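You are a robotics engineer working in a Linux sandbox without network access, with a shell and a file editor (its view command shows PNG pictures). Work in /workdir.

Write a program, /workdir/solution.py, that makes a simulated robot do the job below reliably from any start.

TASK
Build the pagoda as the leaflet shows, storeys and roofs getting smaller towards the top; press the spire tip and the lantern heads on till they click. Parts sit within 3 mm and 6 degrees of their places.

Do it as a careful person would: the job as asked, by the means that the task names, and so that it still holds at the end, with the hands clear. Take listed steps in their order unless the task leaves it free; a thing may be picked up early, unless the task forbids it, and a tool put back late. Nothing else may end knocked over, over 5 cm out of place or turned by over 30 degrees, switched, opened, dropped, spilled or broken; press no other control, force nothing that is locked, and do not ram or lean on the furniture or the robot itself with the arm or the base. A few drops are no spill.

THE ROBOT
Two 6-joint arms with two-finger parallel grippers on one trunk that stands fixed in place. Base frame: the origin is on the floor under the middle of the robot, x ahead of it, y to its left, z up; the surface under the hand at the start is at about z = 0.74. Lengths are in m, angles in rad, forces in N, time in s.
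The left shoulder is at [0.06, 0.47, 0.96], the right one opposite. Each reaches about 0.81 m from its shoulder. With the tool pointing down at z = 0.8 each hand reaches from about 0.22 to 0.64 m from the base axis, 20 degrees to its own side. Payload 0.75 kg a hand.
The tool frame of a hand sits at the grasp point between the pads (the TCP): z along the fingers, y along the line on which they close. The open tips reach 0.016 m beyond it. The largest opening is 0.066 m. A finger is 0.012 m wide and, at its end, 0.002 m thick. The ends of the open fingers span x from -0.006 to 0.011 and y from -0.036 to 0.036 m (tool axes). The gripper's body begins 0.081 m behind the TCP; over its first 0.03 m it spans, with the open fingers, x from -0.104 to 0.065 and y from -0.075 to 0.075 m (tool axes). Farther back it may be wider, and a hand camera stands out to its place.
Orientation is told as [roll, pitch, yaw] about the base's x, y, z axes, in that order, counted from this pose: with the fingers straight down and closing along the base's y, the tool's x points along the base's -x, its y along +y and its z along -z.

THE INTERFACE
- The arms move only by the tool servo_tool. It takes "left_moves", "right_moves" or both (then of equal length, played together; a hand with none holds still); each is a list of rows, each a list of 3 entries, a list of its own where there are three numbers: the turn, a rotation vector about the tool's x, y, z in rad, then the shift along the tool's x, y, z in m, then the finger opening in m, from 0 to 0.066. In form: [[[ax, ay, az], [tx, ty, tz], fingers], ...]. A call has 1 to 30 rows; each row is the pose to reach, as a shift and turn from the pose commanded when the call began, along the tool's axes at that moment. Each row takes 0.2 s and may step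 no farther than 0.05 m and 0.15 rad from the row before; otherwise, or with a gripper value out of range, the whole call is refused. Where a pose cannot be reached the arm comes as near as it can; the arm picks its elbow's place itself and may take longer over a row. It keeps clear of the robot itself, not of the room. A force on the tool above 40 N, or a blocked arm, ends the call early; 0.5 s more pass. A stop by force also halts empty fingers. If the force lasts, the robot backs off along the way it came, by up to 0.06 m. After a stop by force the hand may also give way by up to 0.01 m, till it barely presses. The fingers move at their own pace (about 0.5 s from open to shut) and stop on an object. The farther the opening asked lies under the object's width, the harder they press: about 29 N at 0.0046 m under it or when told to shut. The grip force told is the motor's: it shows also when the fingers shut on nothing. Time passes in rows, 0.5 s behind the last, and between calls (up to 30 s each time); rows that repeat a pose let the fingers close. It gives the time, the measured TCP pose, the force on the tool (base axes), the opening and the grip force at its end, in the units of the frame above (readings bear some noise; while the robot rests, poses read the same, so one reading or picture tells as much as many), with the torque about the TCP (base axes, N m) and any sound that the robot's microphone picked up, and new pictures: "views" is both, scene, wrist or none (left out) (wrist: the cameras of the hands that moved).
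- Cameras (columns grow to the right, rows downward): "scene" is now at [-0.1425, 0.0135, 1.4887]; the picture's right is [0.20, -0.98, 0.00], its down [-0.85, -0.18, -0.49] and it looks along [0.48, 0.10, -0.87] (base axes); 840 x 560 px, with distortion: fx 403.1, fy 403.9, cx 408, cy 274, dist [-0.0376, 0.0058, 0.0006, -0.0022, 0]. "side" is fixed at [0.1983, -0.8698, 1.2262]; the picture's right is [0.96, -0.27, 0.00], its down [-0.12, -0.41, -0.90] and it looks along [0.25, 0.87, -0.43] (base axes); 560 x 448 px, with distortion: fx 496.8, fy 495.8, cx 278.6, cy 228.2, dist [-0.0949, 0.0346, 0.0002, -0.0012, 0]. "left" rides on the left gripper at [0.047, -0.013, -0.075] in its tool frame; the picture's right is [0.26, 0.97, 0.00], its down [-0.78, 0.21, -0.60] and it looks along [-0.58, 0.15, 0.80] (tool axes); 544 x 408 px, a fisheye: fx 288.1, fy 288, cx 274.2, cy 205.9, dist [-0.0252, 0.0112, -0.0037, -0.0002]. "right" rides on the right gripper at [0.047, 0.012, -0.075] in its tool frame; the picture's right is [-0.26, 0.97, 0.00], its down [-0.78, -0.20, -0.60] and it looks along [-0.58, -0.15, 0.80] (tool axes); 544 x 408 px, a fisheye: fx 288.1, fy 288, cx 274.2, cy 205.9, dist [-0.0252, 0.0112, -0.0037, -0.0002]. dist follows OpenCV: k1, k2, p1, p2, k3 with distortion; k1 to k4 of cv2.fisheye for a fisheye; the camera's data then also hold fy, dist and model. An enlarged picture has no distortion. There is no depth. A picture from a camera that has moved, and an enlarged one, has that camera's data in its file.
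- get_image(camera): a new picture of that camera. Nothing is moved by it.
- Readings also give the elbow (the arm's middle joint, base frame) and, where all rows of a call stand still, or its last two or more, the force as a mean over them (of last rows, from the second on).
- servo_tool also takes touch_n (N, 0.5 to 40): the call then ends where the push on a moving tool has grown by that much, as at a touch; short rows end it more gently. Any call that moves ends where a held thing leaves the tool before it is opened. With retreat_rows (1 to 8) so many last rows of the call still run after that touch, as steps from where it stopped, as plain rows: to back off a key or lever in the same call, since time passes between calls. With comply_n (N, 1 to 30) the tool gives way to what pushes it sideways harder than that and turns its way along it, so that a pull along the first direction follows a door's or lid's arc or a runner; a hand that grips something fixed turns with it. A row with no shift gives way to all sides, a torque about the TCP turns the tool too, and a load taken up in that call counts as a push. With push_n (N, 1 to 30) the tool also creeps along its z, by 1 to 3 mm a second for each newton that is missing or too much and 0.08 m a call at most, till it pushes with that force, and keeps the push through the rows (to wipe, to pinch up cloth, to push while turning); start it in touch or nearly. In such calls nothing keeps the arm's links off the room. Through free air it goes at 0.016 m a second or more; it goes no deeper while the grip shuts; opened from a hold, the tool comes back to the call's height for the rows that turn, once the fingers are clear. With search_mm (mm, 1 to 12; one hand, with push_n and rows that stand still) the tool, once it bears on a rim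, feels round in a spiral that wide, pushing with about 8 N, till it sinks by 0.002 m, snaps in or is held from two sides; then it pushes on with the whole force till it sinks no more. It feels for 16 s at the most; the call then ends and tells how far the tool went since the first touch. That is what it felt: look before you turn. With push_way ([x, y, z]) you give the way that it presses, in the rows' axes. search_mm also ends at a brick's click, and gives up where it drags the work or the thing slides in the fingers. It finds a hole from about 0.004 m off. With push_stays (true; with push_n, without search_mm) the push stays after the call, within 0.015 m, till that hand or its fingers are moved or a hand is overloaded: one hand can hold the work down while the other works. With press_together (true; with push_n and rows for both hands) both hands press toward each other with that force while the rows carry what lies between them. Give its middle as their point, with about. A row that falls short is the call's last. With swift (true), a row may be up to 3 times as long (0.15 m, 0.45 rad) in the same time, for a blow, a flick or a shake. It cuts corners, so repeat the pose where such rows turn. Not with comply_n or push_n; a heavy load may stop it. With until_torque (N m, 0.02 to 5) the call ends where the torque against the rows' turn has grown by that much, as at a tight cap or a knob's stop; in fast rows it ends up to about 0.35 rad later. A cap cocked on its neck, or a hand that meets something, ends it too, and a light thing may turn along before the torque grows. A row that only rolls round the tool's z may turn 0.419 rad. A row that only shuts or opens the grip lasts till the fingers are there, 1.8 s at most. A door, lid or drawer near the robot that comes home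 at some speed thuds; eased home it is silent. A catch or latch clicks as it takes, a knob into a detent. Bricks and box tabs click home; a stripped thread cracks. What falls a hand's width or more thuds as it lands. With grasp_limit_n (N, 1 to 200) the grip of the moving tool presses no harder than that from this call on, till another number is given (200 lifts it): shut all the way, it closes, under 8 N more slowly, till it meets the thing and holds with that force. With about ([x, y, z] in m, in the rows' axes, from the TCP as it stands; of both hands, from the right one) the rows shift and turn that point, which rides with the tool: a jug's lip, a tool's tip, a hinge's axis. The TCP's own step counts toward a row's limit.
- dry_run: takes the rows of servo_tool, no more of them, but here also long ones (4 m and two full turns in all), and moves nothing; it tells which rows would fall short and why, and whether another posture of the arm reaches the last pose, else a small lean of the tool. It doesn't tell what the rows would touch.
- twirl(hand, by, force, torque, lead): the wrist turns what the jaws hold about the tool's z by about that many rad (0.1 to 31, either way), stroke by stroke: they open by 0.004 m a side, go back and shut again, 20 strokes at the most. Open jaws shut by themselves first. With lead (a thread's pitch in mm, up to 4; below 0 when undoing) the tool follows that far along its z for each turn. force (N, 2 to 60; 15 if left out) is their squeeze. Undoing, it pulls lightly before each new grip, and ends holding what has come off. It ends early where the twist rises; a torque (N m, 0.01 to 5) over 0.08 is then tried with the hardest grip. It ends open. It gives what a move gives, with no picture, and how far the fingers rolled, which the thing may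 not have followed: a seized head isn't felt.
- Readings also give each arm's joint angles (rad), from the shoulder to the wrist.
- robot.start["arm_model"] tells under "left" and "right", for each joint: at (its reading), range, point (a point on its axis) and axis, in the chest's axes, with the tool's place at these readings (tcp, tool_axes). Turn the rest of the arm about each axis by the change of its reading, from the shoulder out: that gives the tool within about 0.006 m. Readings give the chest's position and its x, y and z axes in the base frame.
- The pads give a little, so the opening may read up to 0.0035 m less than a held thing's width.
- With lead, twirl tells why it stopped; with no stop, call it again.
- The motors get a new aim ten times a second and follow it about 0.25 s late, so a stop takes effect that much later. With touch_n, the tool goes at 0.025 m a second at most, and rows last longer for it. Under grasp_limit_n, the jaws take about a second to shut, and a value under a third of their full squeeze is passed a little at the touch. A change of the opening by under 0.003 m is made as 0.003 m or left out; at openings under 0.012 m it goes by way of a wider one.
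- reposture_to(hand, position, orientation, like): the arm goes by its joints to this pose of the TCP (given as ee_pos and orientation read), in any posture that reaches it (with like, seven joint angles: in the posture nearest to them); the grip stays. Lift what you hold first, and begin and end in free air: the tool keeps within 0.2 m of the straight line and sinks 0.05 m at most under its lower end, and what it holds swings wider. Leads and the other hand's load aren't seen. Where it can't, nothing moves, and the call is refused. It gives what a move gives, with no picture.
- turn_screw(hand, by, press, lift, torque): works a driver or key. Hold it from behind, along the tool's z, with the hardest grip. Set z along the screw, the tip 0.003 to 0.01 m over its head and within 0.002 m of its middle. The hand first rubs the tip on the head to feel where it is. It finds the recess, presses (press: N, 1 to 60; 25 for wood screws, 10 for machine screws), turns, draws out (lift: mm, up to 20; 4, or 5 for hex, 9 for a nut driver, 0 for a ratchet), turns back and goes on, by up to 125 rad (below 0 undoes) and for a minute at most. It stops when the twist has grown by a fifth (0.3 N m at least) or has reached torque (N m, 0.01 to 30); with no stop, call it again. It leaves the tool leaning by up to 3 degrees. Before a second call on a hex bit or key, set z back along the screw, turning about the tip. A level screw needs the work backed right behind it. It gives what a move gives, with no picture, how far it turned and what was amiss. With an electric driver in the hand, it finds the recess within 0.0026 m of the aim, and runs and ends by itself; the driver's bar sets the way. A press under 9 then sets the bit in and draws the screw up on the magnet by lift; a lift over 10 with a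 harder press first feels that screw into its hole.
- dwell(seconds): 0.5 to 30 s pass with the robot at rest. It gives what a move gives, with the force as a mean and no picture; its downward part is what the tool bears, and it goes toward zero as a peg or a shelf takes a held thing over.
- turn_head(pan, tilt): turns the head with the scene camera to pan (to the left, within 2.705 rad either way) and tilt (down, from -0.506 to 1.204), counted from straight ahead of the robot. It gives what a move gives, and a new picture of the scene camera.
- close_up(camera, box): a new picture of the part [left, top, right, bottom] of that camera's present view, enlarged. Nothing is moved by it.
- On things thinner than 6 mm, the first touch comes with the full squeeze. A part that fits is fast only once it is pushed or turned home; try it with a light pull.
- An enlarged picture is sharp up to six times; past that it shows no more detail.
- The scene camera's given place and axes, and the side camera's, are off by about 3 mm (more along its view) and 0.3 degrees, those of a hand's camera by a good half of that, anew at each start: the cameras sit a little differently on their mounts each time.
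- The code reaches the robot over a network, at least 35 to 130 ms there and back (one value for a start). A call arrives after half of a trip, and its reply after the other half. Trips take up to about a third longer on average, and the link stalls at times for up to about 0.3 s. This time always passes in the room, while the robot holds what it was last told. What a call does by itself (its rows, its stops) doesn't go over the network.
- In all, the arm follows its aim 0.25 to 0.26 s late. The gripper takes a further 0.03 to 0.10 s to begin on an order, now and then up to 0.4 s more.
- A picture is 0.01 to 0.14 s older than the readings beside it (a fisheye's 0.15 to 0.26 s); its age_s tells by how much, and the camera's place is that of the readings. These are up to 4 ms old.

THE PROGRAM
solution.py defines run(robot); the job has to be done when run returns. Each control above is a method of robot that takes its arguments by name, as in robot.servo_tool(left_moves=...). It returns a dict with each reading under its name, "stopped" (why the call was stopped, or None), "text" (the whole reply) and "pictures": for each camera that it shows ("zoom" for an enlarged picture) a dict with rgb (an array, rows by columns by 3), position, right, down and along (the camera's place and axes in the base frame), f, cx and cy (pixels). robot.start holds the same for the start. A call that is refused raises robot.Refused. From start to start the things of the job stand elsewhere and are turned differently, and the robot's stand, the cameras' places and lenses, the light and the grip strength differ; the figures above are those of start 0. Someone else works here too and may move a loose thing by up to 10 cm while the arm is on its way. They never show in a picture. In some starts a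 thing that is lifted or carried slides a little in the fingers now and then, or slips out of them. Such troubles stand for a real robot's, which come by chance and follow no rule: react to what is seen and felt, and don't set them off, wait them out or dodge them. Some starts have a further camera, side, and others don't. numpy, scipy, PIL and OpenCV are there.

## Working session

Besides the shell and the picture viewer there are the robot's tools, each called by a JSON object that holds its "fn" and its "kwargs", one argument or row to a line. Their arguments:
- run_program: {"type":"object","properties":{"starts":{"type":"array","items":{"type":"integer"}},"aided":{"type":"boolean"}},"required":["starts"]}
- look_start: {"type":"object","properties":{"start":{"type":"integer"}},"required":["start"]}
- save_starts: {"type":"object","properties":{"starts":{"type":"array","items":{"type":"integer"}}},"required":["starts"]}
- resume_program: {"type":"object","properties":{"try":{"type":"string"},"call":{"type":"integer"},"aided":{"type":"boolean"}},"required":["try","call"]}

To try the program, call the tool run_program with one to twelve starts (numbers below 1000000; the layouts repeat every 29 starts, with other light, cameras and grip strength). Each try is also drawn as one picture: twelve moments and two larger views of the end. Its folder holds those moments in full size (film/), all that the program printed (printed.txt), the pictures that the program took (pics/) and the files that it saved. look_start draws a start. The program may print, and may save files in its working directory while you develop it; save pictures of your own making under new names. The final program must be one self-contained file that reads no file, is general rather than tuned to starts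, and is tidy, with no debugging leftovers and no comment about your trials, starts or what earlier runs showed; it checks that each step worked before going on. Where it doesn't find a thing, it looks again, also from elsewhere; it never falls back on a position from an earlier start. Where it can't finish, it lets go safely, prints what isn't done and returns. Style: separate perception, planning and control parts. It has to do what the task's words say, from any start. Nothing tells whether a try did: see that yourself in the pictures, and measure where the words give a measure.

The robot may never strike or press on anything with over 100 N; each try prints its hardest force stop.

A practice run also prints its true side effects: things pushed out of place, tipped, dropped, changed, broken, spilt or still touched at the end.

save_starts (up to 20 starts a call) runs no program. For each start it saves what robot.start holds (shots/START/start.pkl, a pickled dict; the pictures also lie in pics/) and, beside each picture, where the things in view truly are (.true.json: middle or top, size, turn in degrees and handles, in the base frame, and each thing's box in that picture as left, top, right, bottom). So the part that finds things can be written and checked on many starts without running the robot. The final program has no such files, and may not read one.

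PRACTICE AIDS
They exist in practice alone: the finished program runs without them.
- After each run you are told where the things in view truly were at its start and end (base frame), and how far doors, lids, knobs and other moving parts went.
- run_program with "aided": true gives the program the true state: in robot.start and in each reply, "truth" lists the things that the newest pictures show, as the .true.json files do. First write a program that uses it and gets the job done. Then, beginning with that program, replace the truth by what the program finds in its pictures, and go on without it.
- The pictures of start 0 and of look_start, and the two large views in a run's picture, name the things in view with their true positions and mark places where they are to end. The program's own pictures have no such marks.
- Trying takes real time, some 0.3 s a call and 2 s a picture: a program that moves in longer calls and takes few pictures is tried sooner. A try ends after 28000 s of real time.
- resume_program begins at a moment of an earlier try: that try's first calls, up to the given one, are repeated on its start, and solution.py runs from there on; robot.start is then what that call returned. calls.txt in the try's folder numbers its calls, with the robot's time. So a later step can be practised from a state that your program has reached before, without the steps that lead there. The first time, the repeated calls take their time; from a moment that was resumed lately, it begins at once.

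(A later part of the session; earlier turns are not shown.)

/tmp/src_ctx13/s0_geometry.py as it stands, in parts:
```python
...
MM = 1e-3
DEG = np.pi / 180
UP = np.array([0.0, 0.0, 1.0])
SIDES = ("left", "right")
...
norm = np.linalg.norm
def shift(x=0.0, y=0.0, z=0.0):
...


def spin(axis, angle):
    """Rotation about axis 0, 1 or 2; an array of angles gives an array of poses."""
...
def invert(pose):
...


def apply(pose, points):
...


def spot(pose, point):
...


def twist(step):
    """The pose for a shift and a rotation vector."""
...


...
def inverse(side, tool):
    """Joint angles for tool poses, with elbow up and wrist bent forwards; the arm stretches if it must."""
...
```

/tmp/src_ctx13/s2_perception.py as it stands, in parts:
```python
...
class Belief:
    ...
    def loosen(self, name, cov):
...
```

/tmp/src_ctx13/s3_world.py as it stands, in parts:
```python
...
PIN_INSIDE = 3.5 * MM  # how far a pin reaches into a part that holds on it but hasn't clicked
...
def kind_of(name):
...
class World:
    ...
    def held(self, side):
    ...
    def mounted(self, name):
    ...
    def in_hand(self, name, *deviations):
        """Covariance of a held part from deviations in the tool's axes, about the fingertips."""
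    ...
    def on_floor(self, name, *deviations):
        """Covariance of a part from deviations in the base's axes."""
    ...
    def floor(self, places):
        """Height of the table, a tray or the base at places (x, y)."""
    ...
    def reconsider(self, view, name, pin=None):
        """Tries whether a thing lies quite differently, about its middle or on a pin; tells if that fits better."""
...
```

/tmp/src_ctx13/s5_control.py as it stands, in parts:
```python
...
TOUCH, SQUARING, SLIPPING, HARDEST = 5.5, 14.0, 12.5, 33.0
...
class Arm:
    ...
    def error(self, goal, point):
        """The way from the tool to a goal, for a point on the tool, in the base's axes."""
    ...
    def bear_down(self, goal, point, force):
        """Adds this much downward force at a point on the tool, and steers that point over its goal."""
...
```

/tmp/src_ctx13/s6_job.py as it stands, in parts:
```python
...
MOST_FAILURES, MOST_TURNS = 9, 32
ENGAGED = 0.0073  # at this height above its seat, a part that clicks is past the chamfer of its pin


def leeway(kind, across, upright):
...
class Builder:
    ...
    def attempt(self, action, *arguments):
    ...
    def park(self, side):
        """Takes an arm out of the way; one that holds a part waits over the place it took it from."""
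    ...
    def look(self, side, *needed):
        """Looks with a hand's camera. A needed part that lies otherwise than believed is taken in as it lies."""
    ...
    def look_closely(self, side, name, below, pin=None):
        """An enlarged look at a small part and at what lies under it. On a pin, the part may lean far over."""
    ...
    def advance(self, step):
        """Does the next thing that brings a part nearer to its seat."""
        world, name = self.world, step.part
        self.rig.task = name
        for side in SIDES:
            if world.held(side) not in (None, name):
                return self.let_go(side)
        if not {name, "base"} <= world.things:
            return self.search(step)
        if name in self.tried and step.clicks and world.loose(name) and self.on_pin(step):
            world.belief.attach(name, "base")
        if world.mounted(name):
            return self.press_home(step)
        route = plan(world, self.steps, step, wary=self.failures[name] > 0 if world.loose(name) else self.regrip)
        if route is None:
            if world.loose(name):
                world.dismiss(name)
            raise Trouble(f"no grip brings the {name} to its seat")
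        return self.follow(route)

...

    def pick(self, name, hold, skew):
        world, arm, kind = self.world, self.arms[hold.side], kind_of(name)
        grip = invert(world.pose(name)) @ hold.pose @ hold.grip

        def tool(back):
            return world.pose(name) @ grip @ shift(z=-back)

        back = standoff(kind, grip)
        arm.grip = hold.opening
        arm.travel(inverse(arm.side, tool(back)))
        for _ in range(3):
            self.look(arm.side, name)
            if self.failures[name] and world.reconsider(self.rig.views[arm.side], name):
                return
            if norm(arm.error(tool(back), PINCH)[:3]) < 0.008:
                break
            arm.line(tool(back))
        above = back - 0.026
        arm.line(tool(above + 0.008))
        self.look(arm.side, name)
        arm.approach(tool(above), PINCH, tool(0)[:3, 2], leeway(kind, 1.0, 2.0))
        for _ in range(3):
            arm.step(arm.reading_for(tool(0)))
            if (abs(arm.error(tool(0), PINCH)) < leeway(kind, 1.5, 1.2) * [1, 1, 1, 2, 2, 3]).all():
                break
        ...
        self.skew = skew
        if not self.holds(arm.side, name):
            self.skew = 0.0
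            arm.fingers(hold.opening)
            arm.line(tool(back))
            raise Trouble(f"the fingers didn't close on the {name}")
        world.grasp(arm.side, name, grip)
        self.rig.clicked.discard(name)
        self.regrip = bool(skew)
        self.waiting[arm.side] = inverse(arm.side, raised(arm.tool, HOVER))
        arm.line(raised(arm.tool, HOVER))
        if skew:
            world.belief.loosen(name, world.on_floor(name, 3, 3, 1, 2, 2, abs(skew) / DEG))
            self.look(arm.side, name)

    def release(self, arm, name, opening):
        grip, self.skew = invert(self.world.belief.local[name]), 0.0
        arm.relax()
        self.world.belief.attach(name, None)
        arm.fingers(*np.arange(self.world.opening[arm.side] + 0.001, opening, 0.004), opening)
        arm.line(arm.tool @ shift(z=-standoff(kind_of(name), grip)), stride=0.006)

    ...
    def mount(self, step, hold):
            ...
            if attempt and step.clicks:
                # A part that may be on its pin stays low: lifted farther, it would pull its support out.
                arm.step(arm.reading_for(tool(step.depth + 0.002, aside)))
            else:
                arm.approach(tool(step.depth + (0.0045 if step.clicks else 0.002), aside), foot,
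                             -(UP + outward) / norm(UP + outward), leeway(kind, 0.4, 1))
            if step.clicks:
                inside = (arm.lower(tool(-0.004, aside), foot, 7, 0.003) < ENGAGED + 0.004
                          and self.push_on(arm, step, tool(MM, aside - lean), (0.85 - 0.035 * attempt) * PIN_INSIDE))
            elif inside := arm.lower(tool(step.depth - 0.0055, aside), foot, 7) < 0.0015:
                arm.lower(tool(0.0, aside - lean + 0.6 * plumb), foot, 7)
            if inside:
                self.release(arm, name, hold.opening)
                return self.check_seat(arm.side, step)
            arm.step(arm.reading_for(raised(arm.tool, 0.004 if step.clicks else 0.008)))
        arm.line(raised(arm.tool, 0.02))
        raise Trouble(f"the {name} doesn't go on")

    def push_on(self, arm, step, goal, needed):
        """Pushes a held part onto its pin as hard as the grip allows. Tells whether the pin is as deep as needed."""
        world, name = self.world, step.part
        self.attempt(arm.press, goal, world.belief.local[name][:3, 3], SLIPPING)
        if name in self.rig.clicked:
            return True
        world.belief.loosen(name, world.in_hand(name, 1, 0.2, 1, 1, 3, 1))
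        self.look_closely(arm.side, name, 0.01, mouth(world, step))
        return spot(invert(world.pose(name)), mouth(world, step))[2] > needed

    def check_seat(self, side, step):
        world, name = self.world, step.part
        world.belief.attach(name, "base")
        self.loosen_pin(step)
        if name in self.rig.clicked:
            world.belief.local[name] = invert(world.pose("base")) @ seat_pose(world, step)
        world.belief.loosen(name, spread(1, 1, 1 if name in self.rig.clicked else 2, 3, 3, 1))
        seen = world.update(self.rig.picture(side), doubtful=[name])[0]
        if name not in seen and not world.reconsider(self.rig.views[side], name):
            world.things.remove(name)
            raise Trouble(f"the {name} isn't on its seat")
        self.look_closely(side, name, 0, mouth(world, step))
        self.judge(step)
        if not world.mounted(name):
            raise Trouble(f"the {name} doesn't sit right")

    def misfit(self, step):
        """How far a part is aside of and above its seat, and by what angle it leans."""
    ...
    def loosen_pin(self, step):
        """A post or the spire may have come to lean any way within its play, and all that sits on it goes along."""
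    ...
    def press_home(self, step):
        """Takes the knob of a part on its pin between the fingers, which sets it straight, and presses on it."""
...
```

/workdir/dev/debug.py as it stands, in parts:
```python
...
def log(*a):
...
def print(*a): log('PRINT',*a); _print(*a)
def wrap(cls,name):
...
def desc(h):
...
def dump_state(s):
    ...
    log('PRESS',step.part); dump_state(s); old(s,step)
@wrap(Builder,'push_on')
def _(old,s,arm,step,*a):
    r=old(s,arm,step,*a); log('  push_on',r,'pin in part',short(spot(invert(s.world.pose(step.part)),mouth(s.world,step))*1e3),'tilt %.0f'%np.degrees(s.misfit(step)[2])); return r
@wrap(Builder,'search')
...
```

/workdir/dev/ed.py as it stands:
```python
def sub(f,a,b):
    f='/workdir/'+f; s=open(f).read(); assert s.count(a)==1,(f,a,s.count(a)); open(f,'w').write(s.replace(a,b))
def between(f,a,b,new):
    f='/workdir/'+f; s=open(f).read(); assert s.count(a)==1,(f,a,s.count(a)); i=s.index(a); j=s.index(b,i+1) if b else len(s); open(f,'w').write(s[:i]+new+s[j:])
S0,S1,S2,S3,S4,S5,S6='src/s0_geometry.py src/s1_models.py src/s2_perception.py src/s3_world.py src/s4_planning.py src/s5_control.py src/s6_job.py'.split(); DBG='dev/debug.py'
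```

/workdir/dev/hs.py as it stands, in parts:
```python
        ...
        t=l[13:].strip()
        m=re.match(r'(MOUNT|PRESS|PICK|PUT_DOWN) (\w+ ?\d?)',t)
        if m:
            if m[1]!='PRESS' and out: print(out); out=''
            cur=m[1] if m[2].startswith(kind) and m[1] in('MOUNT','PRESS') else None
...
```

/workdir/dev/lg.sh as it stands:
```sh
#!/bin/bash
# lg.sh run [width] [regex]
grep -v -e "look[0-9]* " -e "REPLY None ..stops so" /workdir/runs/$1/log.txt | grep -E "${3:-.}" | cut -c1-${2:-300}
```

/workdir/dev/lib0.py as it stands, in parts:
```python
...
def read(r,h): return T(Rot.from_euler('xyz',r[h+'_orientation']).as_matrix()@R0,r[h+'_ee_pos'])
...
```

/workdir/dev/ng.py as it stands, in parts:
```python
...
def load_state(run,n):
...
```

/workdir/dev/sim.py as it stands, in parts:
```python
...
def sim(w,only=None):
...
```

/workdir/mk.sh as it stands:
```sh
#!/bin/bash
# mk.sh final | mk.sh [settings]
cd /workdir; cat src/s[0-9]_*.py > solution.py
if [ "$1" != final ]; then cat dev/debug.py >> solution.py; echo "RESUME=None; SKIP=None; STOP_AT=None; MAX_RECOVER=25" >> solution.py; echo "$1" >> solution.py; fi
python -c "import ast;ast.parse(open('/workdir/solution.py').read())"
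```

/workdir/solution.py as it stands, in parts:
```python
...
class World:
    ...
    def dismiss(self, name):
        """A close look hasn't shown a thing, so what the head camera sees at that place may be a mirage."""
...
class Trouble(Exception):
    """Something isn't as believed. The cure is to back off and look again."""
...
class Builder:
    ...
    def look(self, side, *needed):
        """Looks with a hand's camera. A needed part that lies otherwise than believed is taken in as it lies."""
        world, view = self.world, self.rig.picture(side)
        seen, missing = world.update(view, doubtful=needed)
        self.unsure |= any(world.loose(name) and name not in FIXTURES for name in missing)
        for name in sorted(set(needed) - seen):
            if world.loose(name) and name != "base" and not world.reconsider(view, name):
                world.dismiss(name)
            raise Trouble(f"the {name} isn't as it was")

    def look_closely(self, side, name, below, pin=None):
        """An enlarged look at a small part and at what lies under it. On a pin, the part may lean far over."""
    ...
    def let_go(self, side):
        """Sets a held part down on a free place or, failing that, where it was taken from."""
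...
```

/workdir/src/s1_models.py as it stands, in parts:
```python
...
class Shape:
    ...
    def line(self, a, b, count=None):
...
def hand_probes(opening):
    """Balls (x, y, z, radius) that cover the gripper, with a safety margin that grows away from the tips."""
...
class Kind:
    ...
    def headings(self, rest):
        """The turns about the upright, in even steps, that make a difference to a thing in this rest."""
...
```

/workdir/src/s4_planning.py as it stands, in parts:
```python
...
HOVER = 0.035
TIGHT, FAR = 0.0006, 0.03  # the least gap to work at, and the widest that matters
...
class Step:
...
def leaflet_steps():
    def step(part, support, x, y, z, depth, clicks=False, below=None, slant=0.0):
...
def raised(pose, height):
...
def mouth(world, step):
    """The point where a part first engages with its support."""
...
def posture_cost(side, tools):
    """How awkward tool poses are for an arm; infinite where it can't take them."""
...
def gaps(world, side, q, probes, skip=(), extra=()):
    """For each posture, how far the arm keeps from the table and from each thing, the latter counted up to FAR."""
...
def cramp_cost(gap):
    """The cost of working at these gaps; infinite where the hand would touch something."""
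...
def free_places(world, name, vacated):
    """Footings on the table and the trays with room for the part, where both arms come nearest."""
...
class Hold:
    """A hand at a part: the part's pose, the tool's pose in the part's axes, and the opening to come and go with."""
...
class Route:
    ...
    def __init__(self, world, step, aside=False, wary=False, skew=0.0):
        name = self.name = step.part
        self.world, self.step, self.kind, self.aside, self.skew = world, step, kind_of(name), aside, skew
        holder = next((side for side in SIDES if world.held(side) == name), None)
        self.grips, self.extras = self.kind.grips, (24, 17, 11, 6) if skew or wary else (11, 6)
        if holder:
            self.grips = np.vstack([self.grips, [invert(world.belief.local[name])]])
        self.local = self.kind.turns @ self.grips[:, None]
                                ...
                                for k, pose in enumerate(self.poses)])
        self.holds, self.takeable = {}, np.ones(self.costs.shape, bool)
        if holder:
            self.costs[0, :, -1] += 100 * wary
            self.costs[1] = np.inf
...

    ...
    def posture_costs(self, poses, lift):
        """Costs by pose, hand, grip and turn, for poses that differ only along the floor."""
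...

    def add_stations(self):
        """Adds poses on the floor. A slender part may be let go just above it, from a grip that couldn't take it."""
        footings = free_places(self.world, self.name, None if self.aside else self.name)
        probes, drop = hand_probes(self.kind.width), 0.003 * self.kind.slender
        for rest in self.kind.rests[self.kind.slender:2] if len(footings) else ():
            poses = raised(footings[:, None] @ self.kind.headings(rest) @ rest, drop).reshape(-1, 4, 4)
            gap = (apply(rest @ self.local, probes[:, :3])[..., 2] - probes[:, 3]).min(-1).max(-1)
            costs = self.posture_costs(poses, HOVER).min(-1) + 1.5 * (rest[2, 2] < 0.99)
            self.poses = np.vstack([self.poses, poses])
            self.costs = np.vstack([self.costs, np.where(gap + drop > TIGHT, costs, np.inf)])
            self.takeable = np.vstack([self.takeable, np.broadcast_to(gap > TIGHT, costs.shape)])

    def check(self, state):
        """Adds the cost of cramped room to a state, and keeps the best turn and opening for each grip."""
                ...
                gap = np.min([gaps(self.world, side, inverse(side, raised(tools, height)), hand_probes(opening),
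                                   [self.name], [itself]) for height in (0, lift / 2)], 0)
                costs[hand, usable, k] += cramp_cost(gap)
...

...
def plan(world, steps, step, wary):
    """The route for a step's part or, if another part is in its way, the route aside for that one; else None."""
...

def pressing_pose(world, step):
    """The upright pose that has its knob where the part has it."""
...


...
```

```bash
cd /workdir; python - <<'EOF'
exec(open('/workdir/dev/ed.py').read())
between(S4,'''    def add_stations(self):''','''    def check(self, state):''','''    def add_stations(self):
        """Adds poses on the floor. A slender part may be let go just above it, from a grip that couldn't take it."""
        footings = free_places(self.world, self.name, None if self.aside else self.name)
        probes = hand_probes(self.kind.width)
        for rest in self.kind.rests[self.kind.slender:2] if len(footings) else ():
            poses = (footings[:, None] @ self.kind.headings(rest) @ rest).reshape(-1, 4, 4)
            fall = np.maximum(0, TIGHT - (apply(rest @ self.local, probes[:, :3])[..., 2] - probes[:, 3]).min(2).max(1))
            costs = self.posture_costs(poses, HOVER).min(-1) + 1.5 * (rest[2, 2] < 0.99) + (fall / 0.002) ** 2
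            self.poses = np.vstack([self.poses, poses])
            self.costs = np.vstack([self.costs, np.where(fall <= self.fall, costs, np.inf)])
            self.takeable = np.vstack([self.takeable, np.broadcast_to(fall == 0, costs.shape)])

''')
sub(S4,'''        self.holds, self.takeable = {}, np.ones(self.costs.shape, bool)
''','''        self.holds, self.takeable, self.fall = {}, np.ones(self.costs.shape, bool), 0.006 * self.kind.slender
''')
sub(S4,'''[self.name], [itself]) for height in (0, lift / 2)], 0)''','''[self.name], [itself]) for height in (self.fall * (state > 1), lift / 2)], 0)''')
sub(S4,'''def pressing_pose(world, step):''','''def righted_pose(world, step):
    """The pose of a part that leans on its pin, once it is turned upright there."""
    pose = world.pose(step.part)
    axis = np.cross(pose[:3, 2], UP)
    turn = twist(np.r_[0, 0, 0, axis * np.arccos(min(pose[2, 2], 1)) / (norm(axis) + 1e-9)])
    return shift(*mouth(world, step) - PIN_INSIDE * UP) @ turn @ shift(*-pose[:3, 3]) @ pose


def righting_hold(world, step):
    """How to take a part that leans on its pin, the fingers closing along its lean; None if no hand can."""
    kind, pose, found = kind_of(step.part), world.pose(step.part), [(np.inf, None)]
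    turns = spin(2, np.arctan2(pose[2, 1], pose[2, 0]) + np.array([[90], [-90]]) * DEG)
    local, opening = (turns @ kind.grips).reshape(-1, 4, 4), kind.width + 0.011
    for side in SIDES:
        costs = sum(posture_cost(side, tools)
                    + cramp_cost(gaps(world, side, inverse(side, tools), hand_probes(opening), [step.part]))
                    for tools in (pose @ local @ shift(z=-HOVER), pose @ local, righted_pose(world, step) @ local))
        found += [(cost, Hold(side, pose, grip, opening)) for cost, grip in zip(costs, local)]
    return min(found, key=lambda entry: entry[0])[1]


def pressing_pose(world, step):''')
sub(S6,'''        if world.mounted(name):
            return self.press_home(step)
''','''        if world.mounted(name):
            askew = self.misfit(step)[2] > BUCKLING and name not in self.rig.clicked
            hold = righting_hold(world, step) if askew else None
            return self.straighten(step, hold) if hold else self.press_home(step)
''')
sub(S6,'''is past the chamfer of its pin
''','''is past the chamfer of its pin
BUCKLING = 15 * DEG  # pressed at a greater lean, such a part levers its support out of the socket
''')
between(S6,'''    def pick(self, name, hold, skew):''','''        def tool(back):''','''    def pick(self, name, hold, skew):
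        """Takes a part up. A skewed grip isn't good enough to mount with, nor one on a tumbled part that clicks."""
        world, arm, kind = self.world, self.arms[hold.side], kind_of(name)
        tumbled = all(abs(rest[2, 2] - world.pose(name)[2, 2]) > 0.3 for rest in kind.rests[:kind.usual])
        if self.take_hold(name, hold, skew):
            self.regrip = bool(skew or tumbled and kind.knob)
            arm.line(raised(arm.tool, HOVER))
            if skew:
                world.belief.loosen(name, world.on_floor(name, 3, 3, 1, 2, 2, abs(skew) / DEG))
                self.look(arm.side, name)

    def take_hold(self, name, hold, skew=0.0):
        """Closes the fingers on a part, unless it turns out to lie otherwise. Tells whether it is held."""
        world, arm, kind = self.world, self.arms[hold.side], kind_of(name)
        grip = invert(world.pose(name)) @ hold.pose @ hold.grip

''')
sub(S6,'''world.reconsider(self.rig.views[arm.side], name):
                return
''','''world.reconsider(self.rig.views[arm.side], name):
                return False
''')
between(S6,'''        self.regrip = bool(skew)
        self.waiting''','''    def release(''','''        self.waiting[arm.side] = inverse(arm.side, raised(arm.tool, HOVER))
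        return True

''')
sub(S6,'''self.push_on(arm, step, tool(MM, aside - lean), (0.85 - 0.035 * attempt) * PIN_INSIDE))''','''self.push_on(arm, step, tool(MM, aside - lean)) > (0.85 - 0.035 * attempt) * PIN_INSIDE)''')
between(S6,'''    def push_on(''','''    def check_seat(''','''    def push_on(self, arm, step, goal):
        """Pushes a held part onto its pin, harder if it hardly holds there. Tells how deep the pin is inside."""
        world, name = self.world, step.part
        for force in (SLIPPING, SLIPPING + 3, SLIPPING + 6):
            self.attempt(arm.press, goal, world.belief.local[name][:3, 3], force)
            if name in self.rig.clicked:
                return step.depth
            world.belief.loosen(name, world.in_hand(name, 1, 0.2, 1, 1, 3, 1))
            self.look_closely(arm.side, name, 0.01, mouth(world, step))
            depth = spot(invert(world.pose(name)), mouth(world, step))[2]
            if not 0.5 < depth / PIN_INSIDE < 1.1 or self.misfit(step)[2] > BUCKLING / 2:
                break
        return depth

    def straighten(self, step, hold):
        """Takes a part that leans far over on its pin, turns it upright there and pushes it on anew."""
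        world, arm, name = self.world, self.arms[hold.side], step.part

        def tool():
            return righted_pose(world, step) @ invert(world.belief.local[name])

        self.park(SIDES[hold.side == "left"])
        if self.take_hold(name, hold):
            arm.line(tool())
            self.loosen_pin(step)
            self.attempt(self.look, arm.side, name)
            self.look_closely(arm.side, name, 0.01, mouth(world, step))
            arm.line(tool())
            self.push_on(arm, step, raised(tool(), PIN_INSIDE + MM - step.depth))
            self.release(arm, name, hold.opening)
            self.check_seat(arm.side, step)

''')
sub(DBG,'''@wrap(Builder,'push_on')''','''@wrap(Builder,'straighten')
def _(old,s,step,hold):
    log('STRAIGHTEN',step.part,desc(hold)); dump_state(s); old(s,step,hold)
@wrap(Builder,'push_on')''')
sub(DBG,'''log('  push_on',r,''','''log('  push_on',r>.003,''')
EOF
cat > dev/inj1.py <<'EOF'
# injection: first engagement of each click part is bent over
BENT=set()
@wrap(Builder,'push_on')
def _(old,s,arm,step,goal):
    name=step.part
    if name in BENT: return old(s,arm,step,goal)
    BENT.add(name); w=s.world; foot=w.belief.local[name][:3,3]
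    for _ in range(12):
        if -arm.error(goal,foot)[2]<step.depth-.0047 or arm.force>15: break
        arm.bear_down(goal,foot,2.0)
    for _ in range(6):
        if arm.force>7: arm.bear_down(goal,foot,-3)
    if name in s.rig.clicked: return step.depth
    m=mouth(w,step); ax=np.cross(arm.tool[:3,1],UP); ax*=np.random.choice([-1,1])/norm(ax)
    ang=np.random.uniform(22,36)*DEG; log('INJECT',name,ang/DEG)
    arm.line(*[shift(*m-.002*UP)@twist(np.r_[0,0,0,ax*ang*k/4])@shift(*-m)@arm.tool for k in (1,2,3,4)])
    return step.depth
EOF
sed -n '/def take_hold/,/def release/p' src/s6_job.py; awk 'length>120' src/*.py
cat > /tmp/t.py <<'EOF'
exec(open('/workdir/dev/sim.py').read())
steps=leaflet_steps(); S={s.part:s for s in steps}
w=load_state('036_start101',376); h=righting_hold(w,S['head 2']); T=h.pose@h.grip; print(h.side,inverse(h.side,T),T[2,:3]); T=righted_pose(w,S['head 2'])@h.grip; print(inverse(h.side,T),T[2,:3],righted_pose(w,S['head 2']))
w=load_state('036_start101',1093); t=time.time(); r=plan(w,steps,S['spire'],False); print(r.cost,r.legs,time.time()-t)
print(sim(load_state('036_start101',1081),('spire',)))
EOF
python /tmp/t.py
```

```text
    def take_hold(self, name, hold, skew=0.0):
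        """Closes the fingers on a part, unless it turns out to lie otherwise. Tells whether it is held."""
        world, arm, kind = self.world, self.arms[hold.side], kind_of(name)
        grip = invert(world.pose(name)) @ hold.pose @ hold.grip

        def tool(back):
            return world.pose(name) @ grip @ shift(z=-back)

        back = standoff(kind, grip)
        arm.grip = hold.opening
        arm.travel(inverse(arm.side, tool(back)))
        for _ in range(3):
            self.look(arm.side, name)
            if self.failures[name] and world.reconsider(self.rig.views[arm.side], name):
                return False
            if norm(arm.error(tool(back), PINCH)[:3]) < 0.008:
                break
            arm.line(tool(back))
        above = back - 0.026
        arm.line(tool(above + 0.008))
        self.look(arm.side, name)
        arm.approach(tool(above), PINCH, tool(0)[:3, 2], leeway(kind, 1.0, 2.0))
        for _ in range(3):
            arm.step(arm.reading_for(tool(0)))
            if (abs(arm.error(tool(0), PINCH)) < leeway(kind, 1.5, 1.2) * [1, 1, 1, 2, 2, 3]).all():
                break
        arm.relax()
        arm.fingers(*np.arange(hold.opening - 0.004, kind.width - 0.005, -0.004), 0, 0)
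        self.skew = skew
        if not self.holds(arm.side, name):
            self.skew = 0.0
            arm.fingers(hold.opening)
            arm.line(tool(back))
            raise Trouble(f"the fingers didn't close on the {name}")
        world.grasp(arm.side, name, grip)
        self.rig.clicked.discard(name)
        self.waiting[arm.side] = inverse(arm.side, raised(arm.tool, HOVER))
        return True

    def release(self, arm, name, opening):
left [-1.085  0.686  1.581  0.818  1.001 -0.43 ] [ 0.     0.616 -0.788]
[-0.795  0.689  1.401  0.     1.052  0.363] [-0.  0. -1.] [[ 0.35   0.937 -0.     0.407]
 [-0.937  0.35  -0.     0.118]
 [-0.     0.     1.     0.783]
 [ 0.     0.     0.     1.   ]]
23.44429400490681 [(1, np.int64(14), np.int64(1), np.int64(72)), (np.int64(14), np.int64(0), np.int64(0), np.int64(65))] 2.5380659103393555
['post 2 MISSING', 'spire R45-45 L0-90 c24 11s k13']
```

```bash
cd /workdir; python - <<'EOF'
exec(open('/workdir/dev/ed.py').read())
sub(S6,'''                world.dismiss(name)
            raise Trouble(f"no grip brings''','''                world.dismiss(name)
            for side in SIDES:
                self.let_go(side)
            raise Trouble(f"no grip brings''')
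EOF
sed -i "s/'(MOUNT|PRESS|PICK|PUT_DOWN) /'(MOUNT|PRESS|PICK|PUT_DOWN|STRAIGHTEN) /; s/            if m\[1\]!='PRESS' and out/            if m[1]=='STRAIGHTEN':\n                if m[2].startswith(kind): out+=' |S'; cur='MOUNT'\n                continue\n            if m[1]!='PRESS' and out/" dev/hs.py; ./mk.sh "$(cat dev/inj1.py)"; tail -5 solution.py
```

```text
    if name in s.rig.clicked: return step.depth
    m=mouth(w,step); ax=np.cross(arm.tool[:3,1],UP); ax*=np.random.choice([-1,1])/norm(ax)
    ang=np.random.uniform(22,36)*DEG; log('INJECT',name,ang/DEG)
    arm.line(*[shift(*m-.002*UP)@twist(np.r_[0,0,0,ax*ang*k/4])@shift(*-m)@arm.tool for k in (1,2,3,4)])
    return step.depth
```

{"fn": "run_program", "kwargs": {
  "starts": [130,87,90,97,99,102,105]
}}

```text
start 130: the program ran to its end; ended at 1934 s after 1211 calls; force stops 0; side effects: none; picture: runs/037_start130/film.png
truly, at the start (base frame, m): pagoda base middle [0.462, 0.19, 0.76], turned -82.0 degrees; stone stairs middle [0.367, 0.001, 0.761], turned 170.0 degrees; first storey middle [0.55, -0.17, 0.758], turned -90.0 degrees; first roof middle [0.552, 0.379, 0.762], turned -95.0 degrees; second storey middle [0.475, 0.0, 0.758], turned -90.0 degrees; second roof middle [0.413, 0.386, 0.762], turned -95.0 degrees; third storey middle [0.475, -0.085, 0.758], turned -90.0 degrees; third roof middle [0.574, 0.523, 0.762], turned -95.0 degrees; fourth storey middle [0.55, 0.0, 0.758], turned -90.0 degrees; fourth roof middle [0.351, 0.542, 0.762], turned -95.0 degrees; fifth storey middle [0.577, -0.071, 0.758], turned 76.0 degrees; fifth roof middle [0.454, 0.562, 0.765], turned -179.0 degrees; spire middle [0.475, -0.175, 0.777], turned -90.0 degrees; spire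 ring middle [0.544, -0.262, 0.746], turned -44.0 degrees; spire ring middle [0.4, -0.055, 0.752], turned -90.0 degrees; spire ring middle [0.44, -0.24, 0.746], turned 64.0 degrees
truly, at the end (base frame, m): pagoda base middle [0.461, 0.19, 0.76], turned -82.0 degrees; stone stairs middle [0.431, 0.186, 0.761], turned -82.0 degrees; first storey middle [0.486, 0.194, 0.784], turned 98.0 degrees; first roof middle [0.486, 0.194, 0.804], turned -172.0 degrees; second storey middle [0.486, 0.194, 0.821], turned -172.0 degrees; second roof middle [0.486, 0.194, 0.842], turned -172.0 degrees; third storey middle [0.486, 0.194, 0.859], turned -82.0 degrees; third roof middle [0.485, 0.194, 0.879], turned 98.0 degrees; fourth storey middle [0.486, 0.194, 0.896], turned 98.0 degrees; fourth roof middle [0.486, 0.194, 0.916], turned 98.0 degrees; fifth storey middle [0.486, 0.194, 0.933], turned -172.0 degrees; fifth roof middle [0.485, 0.194, 0.956], turned 98.0 degrees; spire middle [0.485, 0.195, 0.99], turned 43.0 degrees; spire ring middle [0.484, 0.196, 1.005], turned 3.0 degrees; spire ring middle [0.485, 0.195, 0.981], turned -43.0 degrees; spire ring middle [0.485, 0.195, 0.993], turned -29.0 degrees
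The pagoda is built.
calls 1211 looks 211 real 2524s cpu 216s

start 87: the program ran to its end; ended at 2153 s after 1067 calls; force stops 0; side effects: none; picture: runs/037_start87/film.png
truly, at the start (base frame, m): pagoda base middle [0.401, 0.021, 0.76], turned 69.0 degrees; stone stairs middle [0.33, -0.15, 0.761], turned -90.0 degrees; first storey middle [0.55, -0.32, 0.758], turned -90.0 degrees; first roof middle [0.581, 0.22, 0.762], turned 17.0 degrees; second storey middle [0.475, -0.15, 0.758], turned -90.0 degrees; second roof middle [0.418, 0.208, 0.762], turned -90.0 degrees; third storey middle [0.597, -0.413, 0.752], turned -47.0 degrees; third roof middle [0.595, 0.362, 0.762], turned -2.0 degrees; fourth storey middle [0.543, -0.207, 0.758], turned -92.0 degrees; fourth roof middle [0.331, 0.44, 0.757], turned -36.0 degrees; fifth storey middle [0.695, -0.262, 0.752], turned -74.0 degrees; fifth roof middle [0.452, 0.385, 0.765], turned -65.0 degrees; spire middle [0.475, -0.325, 0.777], turned -90.0 degrees; spire ring middle [0.302, -0.193, 0.752], turned 103.0 degrees; spire ring middle [0.461, -0.403, 0.746], turned -48.0 degrees; spire ring middle [0.425, -0.257, 0.752], turned 98.0 degrees
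truly, at the end (base frame, m): pagoda base middle [0.401, 0.021, 0.76], turned 69.0 degrees; stone stairs middle [0.43, 0.01, 0.761], turned 69.0 degrees; first storey middle [0.378, 0.03, 0.784], turned -111.0 degrees; first roof middle [0.378, 0.03, 0.804], turned -21.0 degrees; second storey middle [0.378, 0.03, 0.821], turned -111.0 degrees; second roof middle [0.377, 0.03, 0.842], turned 159.0 degrees; third storey middle [0.377, 0.03, 0.859], turned -21.0 degrees; third roof middle [0.377, 0.03, 0.879], turned -21.0 degrees; fourth storey middle [0.377, 0.031, 0.896], turned -21.0 degrees; fourth roof middle [0.377, 0.031, 0.916], turned 69.0 degrees; fifth storey middle [0.377, 0.031, 0.933], turned -21.0 degrees; fifth roof middle [0.376, 0.031, 0.956], turned -21.0 degrees; spire middle [0.377, 0.031, 0.99], turned -140.0 degrees; spire ring middle [0.378, 0.032, 1.005], turned -72.0 degrees; spire ring middle [0.378, 0.031, 0.993], turned -179.0 degrees; spire ring middle [0.377, 0.031, 0.981], turned -144.0 degrees
Trouble: the head 2 isn't as it was.
Trouble: the head 2 isn't as it was.
Trouble: the head 2 isn't as it was.
Trouble: the head 2 isn't as it was.
Trouble: the head 2 isn't as it was.
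Trouble: the fingers didn't close on the head 2.
Trouble: the head 2 isn't as it was.
Trouble: the head 2 isn't as it was.
Trouble: the head 2 isn't as it was.
Trouble: the spire isn't as it was.
Trouble: the spire isn't as it was.
Trouble: the spire isn't as it was.
Not done: head 2.
calls 1067 looks 192 real 3377s cpu 968s

start 90: the program ran to its end; ended at 3006 s after 1509 calls; force stops 0; side effects: none; picture: runs/037_start90/film.png
truly, at the start (base frame, m): pagoda base middle [0.398, 0.116, 0.76], turned 10.0 degrees; stone stairs middle [0.362, -0.052, 0.761], turned 131.0 degrees; first storey middle [0.564, -0.206, 0.758], turned -90.0 degrees; first roof middle [0.557, 0.312, 0.762], turned -90.0 degrees; second storey middle [0.493, -0.059, 0.758], turned 80.0 degrees; second roof middle [0.35, 0.303, 0.762], turned 32.0 degrees; third storey middle [0.6, -0.303, 0.752], turned -114.0 degrees; third roof middle [0.567, 0.458, 0.762], turned -90.0 degrees; fourth storey middle [0.564, -0.036, 0.758], turned -90.0 degrees; fourth roof middle [0.351, 0.472, 0.762], turned 20.0 degrees; fifth storey middle [0.674, -0.116, 0.752], turned 144.0 degrees; fifth roof middle [0.453, 0.458, 0.765], turned -90.0 degrees; spire middle [0.489, -0.211, 0.777], turned -90.0 degrees; spire ring middle [0.414, -0.036, 0.752], turned -90.0 degrees; spire ring middle [0.43, -0.111, 0.752], turned 43.0 degrees; spire ring middle [0.491, -0.132, 0.752], turned -165.0 degrees
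truly, at the end (base frame, m): pagoda base middle [0.367, 0.137, 0.76], turned 13.0 degrees; stone stairs middle [0.374, 0.108, 0.761], turned 12.0 degrees; first storey middle [0.361, 0.162, 0.784], turned -167.0 degrees; first roof middle [0.361, 0.162, 0.804], turned -167.0 degrees; second storey middle [0.362, 0.162, 0.821], turned -167.0 degrees; second roof middle [0.362, 0.161, 0.842], turned 13.0 degrees; third storey middle [0.362, 0.161, 0.859], turned -77.0 degrees; third roof middle [0.362, 0.161, 0.879], turned -167.0 degrees; fourth storey middle [0.362, 0.161, 0.896], turned 103.0 degrees; fourth roof middle [0.362, 0.161, 0.916], turned 13.0 degrees; fifth storey middle [0.362, 0.162, 0.933], turned -77.0 degrees; fifth roof middle [0.362, 0.162, 0.956], turned -77.0 degrees; spire middle [0.361, 0.162, 0.99], turned -121.0 degrees; spire ring middle [0.361, 0.162, 0.993], turned -36.0 degrees; spire ring middle [0.362, 0.162, 0.981], turned -25.0 degrees; spire ring middle [0.361, 0.162, 1.005], turned -126.0 degrees
Trouble: the left arm was stopped: out of reach.
Trouble: the head 2 isn't as it was.
Trouble: the head 2 isn't as it was.
Trouble: the head 2 isn't as it was.
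Trouble: the head 2 isn't as it was.
Trouble: no grip brings the head 2 to its seat.
Trouble: the head 2 isn't as it was.
Trouble: the head 2 isn't as it was.
Trouble: the head 2 isn't as it was.
Trouble: the head 2 isn't as it was.
Trouble: the fingers didn't close on the head 2.
Trouble: the left hand has met something.
Trouble: the fingers didn't close on the head 2.
Not done: head 2.
calls 1509 looks 261 real 4414s cpu 1019s

start 97: the program ran to its end; ended at 2312 s after 1253 calls; force stops 0; side effects: none; picture: runs/037_start97/film.png
truly, at the start (base frame, m): pagoda base middle [0.373, 0.177, 0.76], turned -105.0 degrees; stone stairs middle [0.28, 0.0, 0.761], turned -90.0 degrees; first storey middle [0.642, -0.12, 0.752], turned 180.0 degrees; first roof middle [0.506, 0.369, 0.762], turned -94.0 degrees; second storey middle [0.425, 0.0, 0.758], turned -90.0 degrees; second roof middle [0.367, 0.376, 0.762], turned -94.0 degrees; third storey middle [0.473, -0.256, 0.752], turned 73.0 degrees; third roof middle [0.556, 0.514, 0.762], turned -90.0 degrees; fourth storey middle [0.5, -0.025, 0.758], turned -99.0 degrees; fourth roof middle [0.315, 0.501, 0.762], turned -34.0 degrees; fifth storey middle [0.52, -0.104, 0.758], turned -12.0 degrees; fifth roof middle [0.44, 0.541, 0.765], turned 122.0 degrees; spire middle [0.425, -0.175, 0.777], turned -90.0 degrees; spire ring middle [0.359, -0.023, 0.752], turned 153.0 degrees; spire ring middle [0.263, -0.178, 0.752], turned 108.0 degrees; spire ring middle [0.313, -0.117, 0.752], turned 165.0 degrees
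truly, at the end (base frame, m): pagoda base middle [0.37, 0.175, 0.76], turned -104.0 degrees; stone stairs middle [0.341, 0.182, 0.761], turned -104.0 degrees; first storey middle [0.395, 0.169, 0.784], turned -14.0 degrees; first roof middle [0.395, 0.169, 0.804], turned -104.0 degrees; second storey middle [0.395, 0.169, 0.821], turned 76.0 degrees; second roof middle [0.395, 0.169, 0.842], turned -104.0 degrees; third storey middle [0.394, 0.169, 0.859], turned -14.0 degrees; third roof middle [0.394, 0.169, 0.879], turned 166.0 degrees; fourth storey middle [0.394, 0.169, 0.896], turned -14.0 degrees; fourth roof middle [0.394, 0.17, 0.916], turned -104.0 degrees; fifth storey middle [0.394, 0.169, 0.933], turned 166.0 degrees; fifth roof middle [0.394, 0.169, 0.956], turned -14.0 degrees; spire middle [0.394, 0.169, 0.99], turned -137.0 degrees; spire ring middle [0.394, 0.169, 0.981], turned 51.0 degrees; spire ring middle [0.394, 0.17, 1.005], turned 74.0 degrees; spire ring middle [0.394, 0.17, 0.993], turned 164.0 degrees
Trouble: the right arm was stopped: out of reach.
Trouble: the head 2 isn't as it was.
Trouble: the post 2 isn't as it was.
Trouble: the post 2 isn't as it was.
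Trouble: the post 2 isn't as it was.
Trouble: the post 2 isn't as it was.
Trouble: no grip brings the post 2 to its seat.
Trouble: the post 2 isn't as it was.
Trouble: the left hand has met something.
Trouble: no grip brings the post 2 to its seat.
Trouble: the post 2 isn't as it was.
Trouble: the ring 3 doesn't sit right.
Not done: post 2, head 2.
calls 1253 looks 228 real 3467s cpu 704s

start 99: the program ran to its end; ended at 1539 s after 1039 calls; force stops 0; side effects: none; picture: runs/037_start99/film.png
truly, at the start (base frame, m): pagoda base middle [0.413, 0.245, 0.76], turned -90.0 degrees; stone stairs middle [0.28, 0.1, 0.761], turned -90.0 degrees; first storey middle [0.5, -0.07, 0.758], turned -90.0 degrees; first roof middle [0.5, 0.449, 0.762], turned 98.0 degrees; second storey middle [0.425, 0.1, 0.758], turned -90.0 degrees; second roof middle [0.364, 0.465, 0.762], turned -86.0 degrees; third storey middle [0.408, 0.03, 0.758], turned -173.0 degrees; third roof middle [0.541, 0.579, 0.762], turned -97.0 degrees; fourth storey middle [0.5, 0.1, 0.758], turned -90.0 degrees; fourth roof middle [0.271, 0.68, 0.757], turned -3.0 degrees; fifth storey middle [0.521, 0.026, 0.758], turned -60.0 degrees; fifth roof middle [0.384, 0.595, 0.765], turned 93.0 degrees; spire middle [0.425, -0.075, 0.777], turned -90.0 degrees; spire ring middle [0.351, 0.068, 0.752], turned -100.0 degrees; spire ring middle [0.517, -0.151, 0.746], turned -70.0 degrees; spire ring middle [0.316, 0.001, 0.752], turned 15.0 degrees
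truly, at the end (base frame, m): pagoda base middle [0.414, 0.245, 0.76], turned -90.0 degrees; stone stairs middle [0.383, 0.245, 0.761], turned -90.0 degrees; first storey middle [0.438, 0.245, 0.784], turned 0.0 degrees; first roof middle [0.438, 0.245, 0.804], turned 90.0 degrees; second storey middle [0.438, 0.245, 0.821], turned 0.0 degrees; second roof middle [0.438, 0.245, 0.842], turned -90.0 degrees; third storey middle [0.439, 0.245, 0.859], turned -90.0 degrees; third roof middle [0.439, 0.245, 0.879], turned 90.0 degrees; fourth storey middle [0.439, 0.245, 0.896], turned 0.0 degrees; fourth roof middle [0.439, 0.245, 0.916], turned 180.0 degrees; fifth storey middle [0.44, 0.244, 0.933], turned -90.0 degrees; fifth roof middle [0.44, 0.245, 0.956], turned 0.0 degrees; spire middle [0.44, 0.244, 0.99], turned -137.0 degrees; spire ring middle [0.439, 0.244, 0.981], turned -82.0 degrees; spire ring middle [0.439, 0.244, 0.993], turned -88.0 degrees; spire ring middle [0.439, 0.244, 1.005], turned 70.0 degrees
Trouble: the spire doesn't sit right.
The pagoda is built.
calls 1039 looks 194 real 2217s cpu 214s

start 102: the program ran to its end; ended at 793 s after 529 calls; force stops 0; side effects: none; picture: runs/037_start102/film.png
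truly, at the start (base frame, m): pagoda base middle [0.448, 0.328, 0.76], turned -86.0 degrees; stone stairs middle [0.338, 0.155, 0.761], turned -91.0 degrees; first storey middle [0.555, -0.018, 0.758], turned -91.0 degrees; first roof middle [0.559, 0.52, 0.762], turned -88.0 degrees; second storey middle [0.476, 0.132, 0.758], turned 59.0 degrees; second roof middle [0.369, 0.541, 0.762], turned 1.0 degrees; third storey middle [0.294, -0.112, 0.752], turned -103.0 degrees; third roof middle [0.691, 0.653, 0.756], turned -88.0 degrees; fourth storey middle [0.569, 0.135, 0.758], turned -114.0 degrees; fourth roof middle [0.34, 0.66, 0.762], turned -88.0 degrees; fifth storey middle [0.581, 0.074, 0.758], turned -179.0 degrees; fifth roof middle [0.443, 0.747, 0.759], turned 96.0 degrees; spire middle [0.48, -0.022, 0.777], turned -91.0 degrees; spire ring middle [0.408, 0.154, 0.752], turned -91.0 degrees; spire ring middle [0.375, 0.097, 0.752], turned -8.0 degrees; spire ring middle [0.506, -0.101, 0.746], turned -102.0 degrees
truly, at the end (base frame, m): pagoda base middle [0.448, 0.328, 0.76], turned -86.0 degrees; stone stairs middle [0.417, 0.326, 0.761], turned -86.0 degrees; first storey middle [0.472, 0.33, 0.784], turned 94.0 degrees; first roof middle [0.472, 0.33, 0.804], turned -176.0 degrees; second storey middle [0.473, 0.33, 0.821], turned -176.0 degrees; second roof middle [0.474, 0.437, 0.761], turned 5.0 degrees; third storey middle [0.294, -0.112, 0.752], turned -103.0 degrees; third roof middle [0.691, 0.653, 0.756], turned -88.0 degrees; fourth storey middle [0.569, 0.135, 0.758], turned -114.0 degrees; fourth roof middle [0.34, 0.66, 0.762], turned -88.0 degrees; fifth storey middle [0.581, 0.074, 0.758], turned -179.0 degrees; fifth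 roof middle [0.443, 0.747, 0.759], turned 96.0 degrees; spire middle [0.48, -0.022, 0.777], turned -91.0 degrees; spire ring middle [0.408, 0.154, 0.752], turned -91.0 degrees; spire ring middle [0.375, 0.097, 0.752], turned -8.0 degrees; spire ring middle [0.506, -0.101, 0.746], turned -102.0 degrees
Trouble: the left arm was stopped: stopped in row 9 (left hand): the held thing left the tool; the commanded pose is now the measured one.
Trouble: no grip brings the roof 2 to its seat.
Trouble: no grip brings the roof 2 to its seat.
Trouble: no grip brings the roof 2 to its seat.
Trouble: the roof 2 isn't as it was.
Trouble: no grip brings the roof 2 to its seat.
Trouble: the roof 2 isn't as it was.
Trouble: no grip brings the roof 2 to its seat.
Trouble: no grip brings the roof 2 to its seat.
Not done: roof 2, storey 3, roof 3, storey 4, roof 4, storey 5, roof 5, spire, ring 1, ring 2, ring 3, tip.
calls 529 looks 95 real 1230s cpu 231s

start 105: the program ran to its end; ended at 1800 s after 1144 calls; force stops 0; side effects: none; picture: runs/037_start105/film.png
truly, at the start (base frame, m): pagoda base middle [0.413, 0.111, 0.76], turned -83.0 degrees; stone stairs middle [0.31, -0.076, 0.761], turned 135.0 degrees; first storey middle [0.55, -0.22, 0.758], turned -90.0 degrees; first roof middle [0.582, 0.302, 0.762], turned 165.0 degrees; second storey middle [0.475, -0.05, 0.758], turned -90.0 degrees; second roof middle [0.413, 0.344, 0.762], turned 10.0 degrees; third storey middle [0.475, -0.135, 0.758], turned -90.0 degrees; third roof middle [0.579, 0.446, 0.762], turned -163.0 degrees; fourth storey middle [0.675, -0.156, 0.752], turned 29.0 degrees; fourth roof middle [0.343, 0.458, 0.762], turned -90.0 degrees; fifth storey middle [0.544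, -0.12, 0.758], turned -70.0 degrees; fifth roof middle [0.468, 0.596, 0.759], turned 2.0 degrees; spire middle [0.475, -0.225, 0.777], turned -90.0 degrees; spire ring middle [0.4, -0.05, 0.752], turned -90.0 degrees; spire ring middle [0.385, -0.118, 0.752], turned -130.0 degrees; spire ring middle [0.425, -0.219, 0.752], turned -136.0 degrees
truly, at the end (base frame, m): pagoda base middle [0.491, 0.134, 0.76], turned -82.0 degrees; stone stairs middle [0.461, 0.129, 0.761], turned -82.0 degrees; first storey middle [0.515, 0.137, 0.784], turned -82.0 degrees; first roof middle [0.515, 0.137, 0.804], turned 8.0 degrees; second storey middle [0.515, 0.137, 0.821], turned 8.0 degrees; second roof middle [0.515, 0.136, 0.842], turned 98.0 degrees; third storey middle [0.515, 0.137, 0.859], turned 8.0 degrees; third roof middle [0.516, 0.137, 0.879], turned -172.0 degrees; fourth storey middle [0.515, 0.137, 0.896], turned -172.0 degrees; fourth roof middle [0.515, 0.137, 0.916], turned 8.0 degrees; fifth storey middle [0.515, 0.137, 0.933], turned -172.0 degrees; fifth roof middle [0.514, 0.137, 0.956], turned 98.0 degrees; spire middle [0.514, 0.138, 0.99], turned -128.0 degrees; spire ring middle [0.514, 0.138, 0.981], turned -59.0 degrees; spire ring middle [0.514, 0.138, 0.993], turned -17.0 degrees; spire ring middle [0.514, 0.139, 1.005], turned -148.0 degrees
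Trouble: the base isn't as it was.
The pagoda is built.
calls 1144 looks 201 real 2465s cpu 230s
```

```bash
cd /workdir; python dev/hs.py head '037_*' | cut -c1-200; python dev/hs.py tip '037_*' | cut -c1-200; grep -h INJECT runs/037_*/log.txt | wc -l; dev/lg.sh 037_start102 200 | awk '/PICK roof 2/{f=1} f' | grep -v -e RECOVER -e "SURVEY missing \[\]" | head -40
```

```text
102 l30 s5.6,t17 |S 5.3/2 3.7/6 3.6/9 2.4/9 1.8/10 0.2/10* =T10.1,t1 s0.7,t0
102 l0 s6.9,t30 |S 5.7/8 5.4/11 4.3/14 =T4.9,t0 s5.4,t0 |P F12* s0.6,t0
105 l0 s5.5,t17 |S 5.7/-2 4.3/8 4.1/8 3.2/10 2.1/9 1.6/10* =T10.3,t1 s1.0,t0
105 r30 s0.9,t1
130 l15 s5.9,t23 |S 5.4/2 5.0/6 5.1/7 5.0/8 4.6/11 4.0/15 =T4.9,t0 s4.9,t1 |P F21* s0.4,t0
130 l0 s6.4,t26 |S 6.5/7 5.9/9 5.0/11 4.6/13 4.2/14 =T4.5,t0 s5.3,t2 |P F18* s0.7,t0
87 r15 s7.4,t34 |S 6.3/5 4.6/11 4.1/11 3.3/15 3.2/16 -0.1/12* =T9.8,t0 s0.3,t0
90 l0 s7.3,t34 |S 7.1/3 6.1/9 4.4/12 4.1/13 4.0/13 4.3/13 =T4.7,t0 s5.7,t5 |P F17* s0.7,t0
90 l15 !reach.
 |P F0* s0.3,t0
97 l15 s7.0,t32 |S 7.2/1 5.8/9 5.2/11 5.1/12 4.3/14 4.1/14 =T4.6,t2 s5.8,t4 |P F17* s0.5,t1
97 r30 !reach.
99 l0 s4.5,t21 |S 5.7/2 3.5/11 2.5/8 2.0/9 1.5/11 -0.3/12* =T9.7,t1 s0.8,t0
99 l30 s7.3,t35 |S 8.0/0 7.2/5 6.8/7 6.4/11 6.1/12 5.4/13 =T3.9,t0 s6.0,t1 |P F22* s0.6,t1
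105 l45 s6.4,t25 |S 7.8/1 4.8/5 4.5/5 4.1/11 4.1/14 3.9/16 =T5.7,t1 s5.0,t1 |P F21* s-0.6,t2
130 l15 s4.1,t23 |S 6.9/-2 6.3/2 5.3/3 4.3/4 3.1/7 -0.1/8* =T10.0,t2 s-0.5,t2
87 r45 s5.8,t22 |S 4.5/7 4.2/12 3.3/11 0.4/8* =T12.0,t1 s1.1,t4
90 r60 s5.3,t30 |S 5.8/1 4.9/8 4.1/8 3.6/11 3.3/12 -0.5/11* =T13.4,t2 s-0.2,t1
97 r60 s4.6,t22 |S 5.0/1 4.0/4 3.1/7 2.3/10 1.2/13 0.6/13 =T8.0,t2 s2.8,t2 |P F15* s-0.1,t1
99 l45 s5.8,t28 |S 6.0/3 4.5/8 4.4/8 4.2/12 3.9/10 3.0/14 =T7.2,t0 s3.5,t0 |P F14* s0.7,t1
18
[ 424   822] PICK roof 2 left [376. 539. 786.] lean0 o35 q[0.21 0.3  2.21 0.   0.63 0.19]
[ 431   831]   approach up [-0.7 0.1 -4.2] [0.6 0.3 0.7] n 3 tilt [0.1 -0.2 0.0]
[ 434   833]   grasp w-0.6 [1.0 0.3 0.1 0.1 0.4 -0.4]
[ 435   836] MOUNT roof 2 left [478. 329. 866.] lean0 o35 q[-0.33  0.42  1.64 -0.    1.08 -0.4 ]
[ 436   840] REPLY stopped in row 9 (left hand): the held thing left the tool; the commanded pose is now the measured one ['heard: thud', 'stopped in row 9 (left hand): the held thing left the tool; t
[ 436   840] PRINT Trouble: the left arm was stopped: stopped in row 9 (left hand): the held thing left the tool; the commanded pose is now the measured one.
[ 447   868]   ENTER roof 2 scene [494 -8 795] tilt 119 0.98
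[ 447   869] PRINT Trouble: no grip brings the roof 2 to its seat.
[ 455   911]   ENTER roof 2 scene [470 425 759] tilt 172 0.89
[ 455   912] PRINT Trouble: no grip brings the roof 2 to its seat.
[ 463   948]   ENTER roof 2 scene [459 416 771] tilt 169 0.85
[ 463   954] PRINT Trouble: no grip brings the roof 2 to its seat.
[ 471   984]   ENTER roof 2 scene [444 415 795] tilt 81 0.76
[ 471   986]   ENTER roof 2 scene [456 419 787] tilt 10 0.89
[ 471   986]   RECONSIDERED roof 2 scene [456 419 787] tilt 81 -> 10 0.89
[ 471   986] PICK roof 2 left [456. 427. 812.] lean10 o48 q[-0.02  0.41  1.89 -0.23  0.86 -1.52]
[ 474  1005]   ENTER roof 2 left [466 423 785] tilt 138 0.78
[ 474  1005]   RECONSIDERED roof 2 left [466 423 785] tilt 10 -> 138 0.78
[ 474  1005] PRINT Trouble: the roof 2 isn't as it was.
[ 484  1043]   ENTER roof 2 scene [494 -8 795] tilt 119 0.98
[ 484  1048] PRINT Trouble: no grip brings the roof 2 to its seat.
[ 492  1081]   ENTER roof 2 scene [444 415 795] tilt 81 0.76
[ 492  1083]   ENTER roof 2 scene [456 419 787] tilt 10 0.89
[ 492  1083]   RECONSIDERED roof 2 scene [456 419 787] tilt 81 -> 10 0.89
[ 492  1083] PICK roof 2 left [456. 427. 812.] lean10 o48 q[-0.02  0.41  1.89 -0.23  0.86 -1.52]
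[ 495  1099]   ENTER roof 2 left [466 424 785] tilt 138 0.74
[ 495  1099]   RECONSIDERED roof 2 left [466 424 785] tilt 10 -> 138 0.74
[ 495  1099] PRINT Trouble: the roof 2 isn't as it was.
[ 505  1130]   ENTER roof 2 scene [444 415 795] tilt 81 0.78
[ 505  1135] PRINT Trouble: no grip brings the roof 2 to its seat.
[ 513  1181]   ENTER roof 2 scene [337 -9 766] tilt 161 0.94
[ 513  1184] PRINT Trouble: no grip brings the roof 2 to its seat.
[ 521  1215]   ENTER roof 2 scene [462 403 785] tilt 155 0.75
[ 521  1217]   ENTER roof 2 scene [474 433 765] tilt 9 0.90
[ 521  1217]   RECONSIDERED roof 2 scene [474 433 765] tilt 155 -> 9 0.90
[ 529  1230] PRINT Not done: roof 2, storey 3, roof 3, storey 4, roof 4, storey 5, roof 5, spire, ring 1, ring 2, ring 3, tip.
[ 529  1230] PRINT calls 529 looks 95 real 1230s cpu 231s
```

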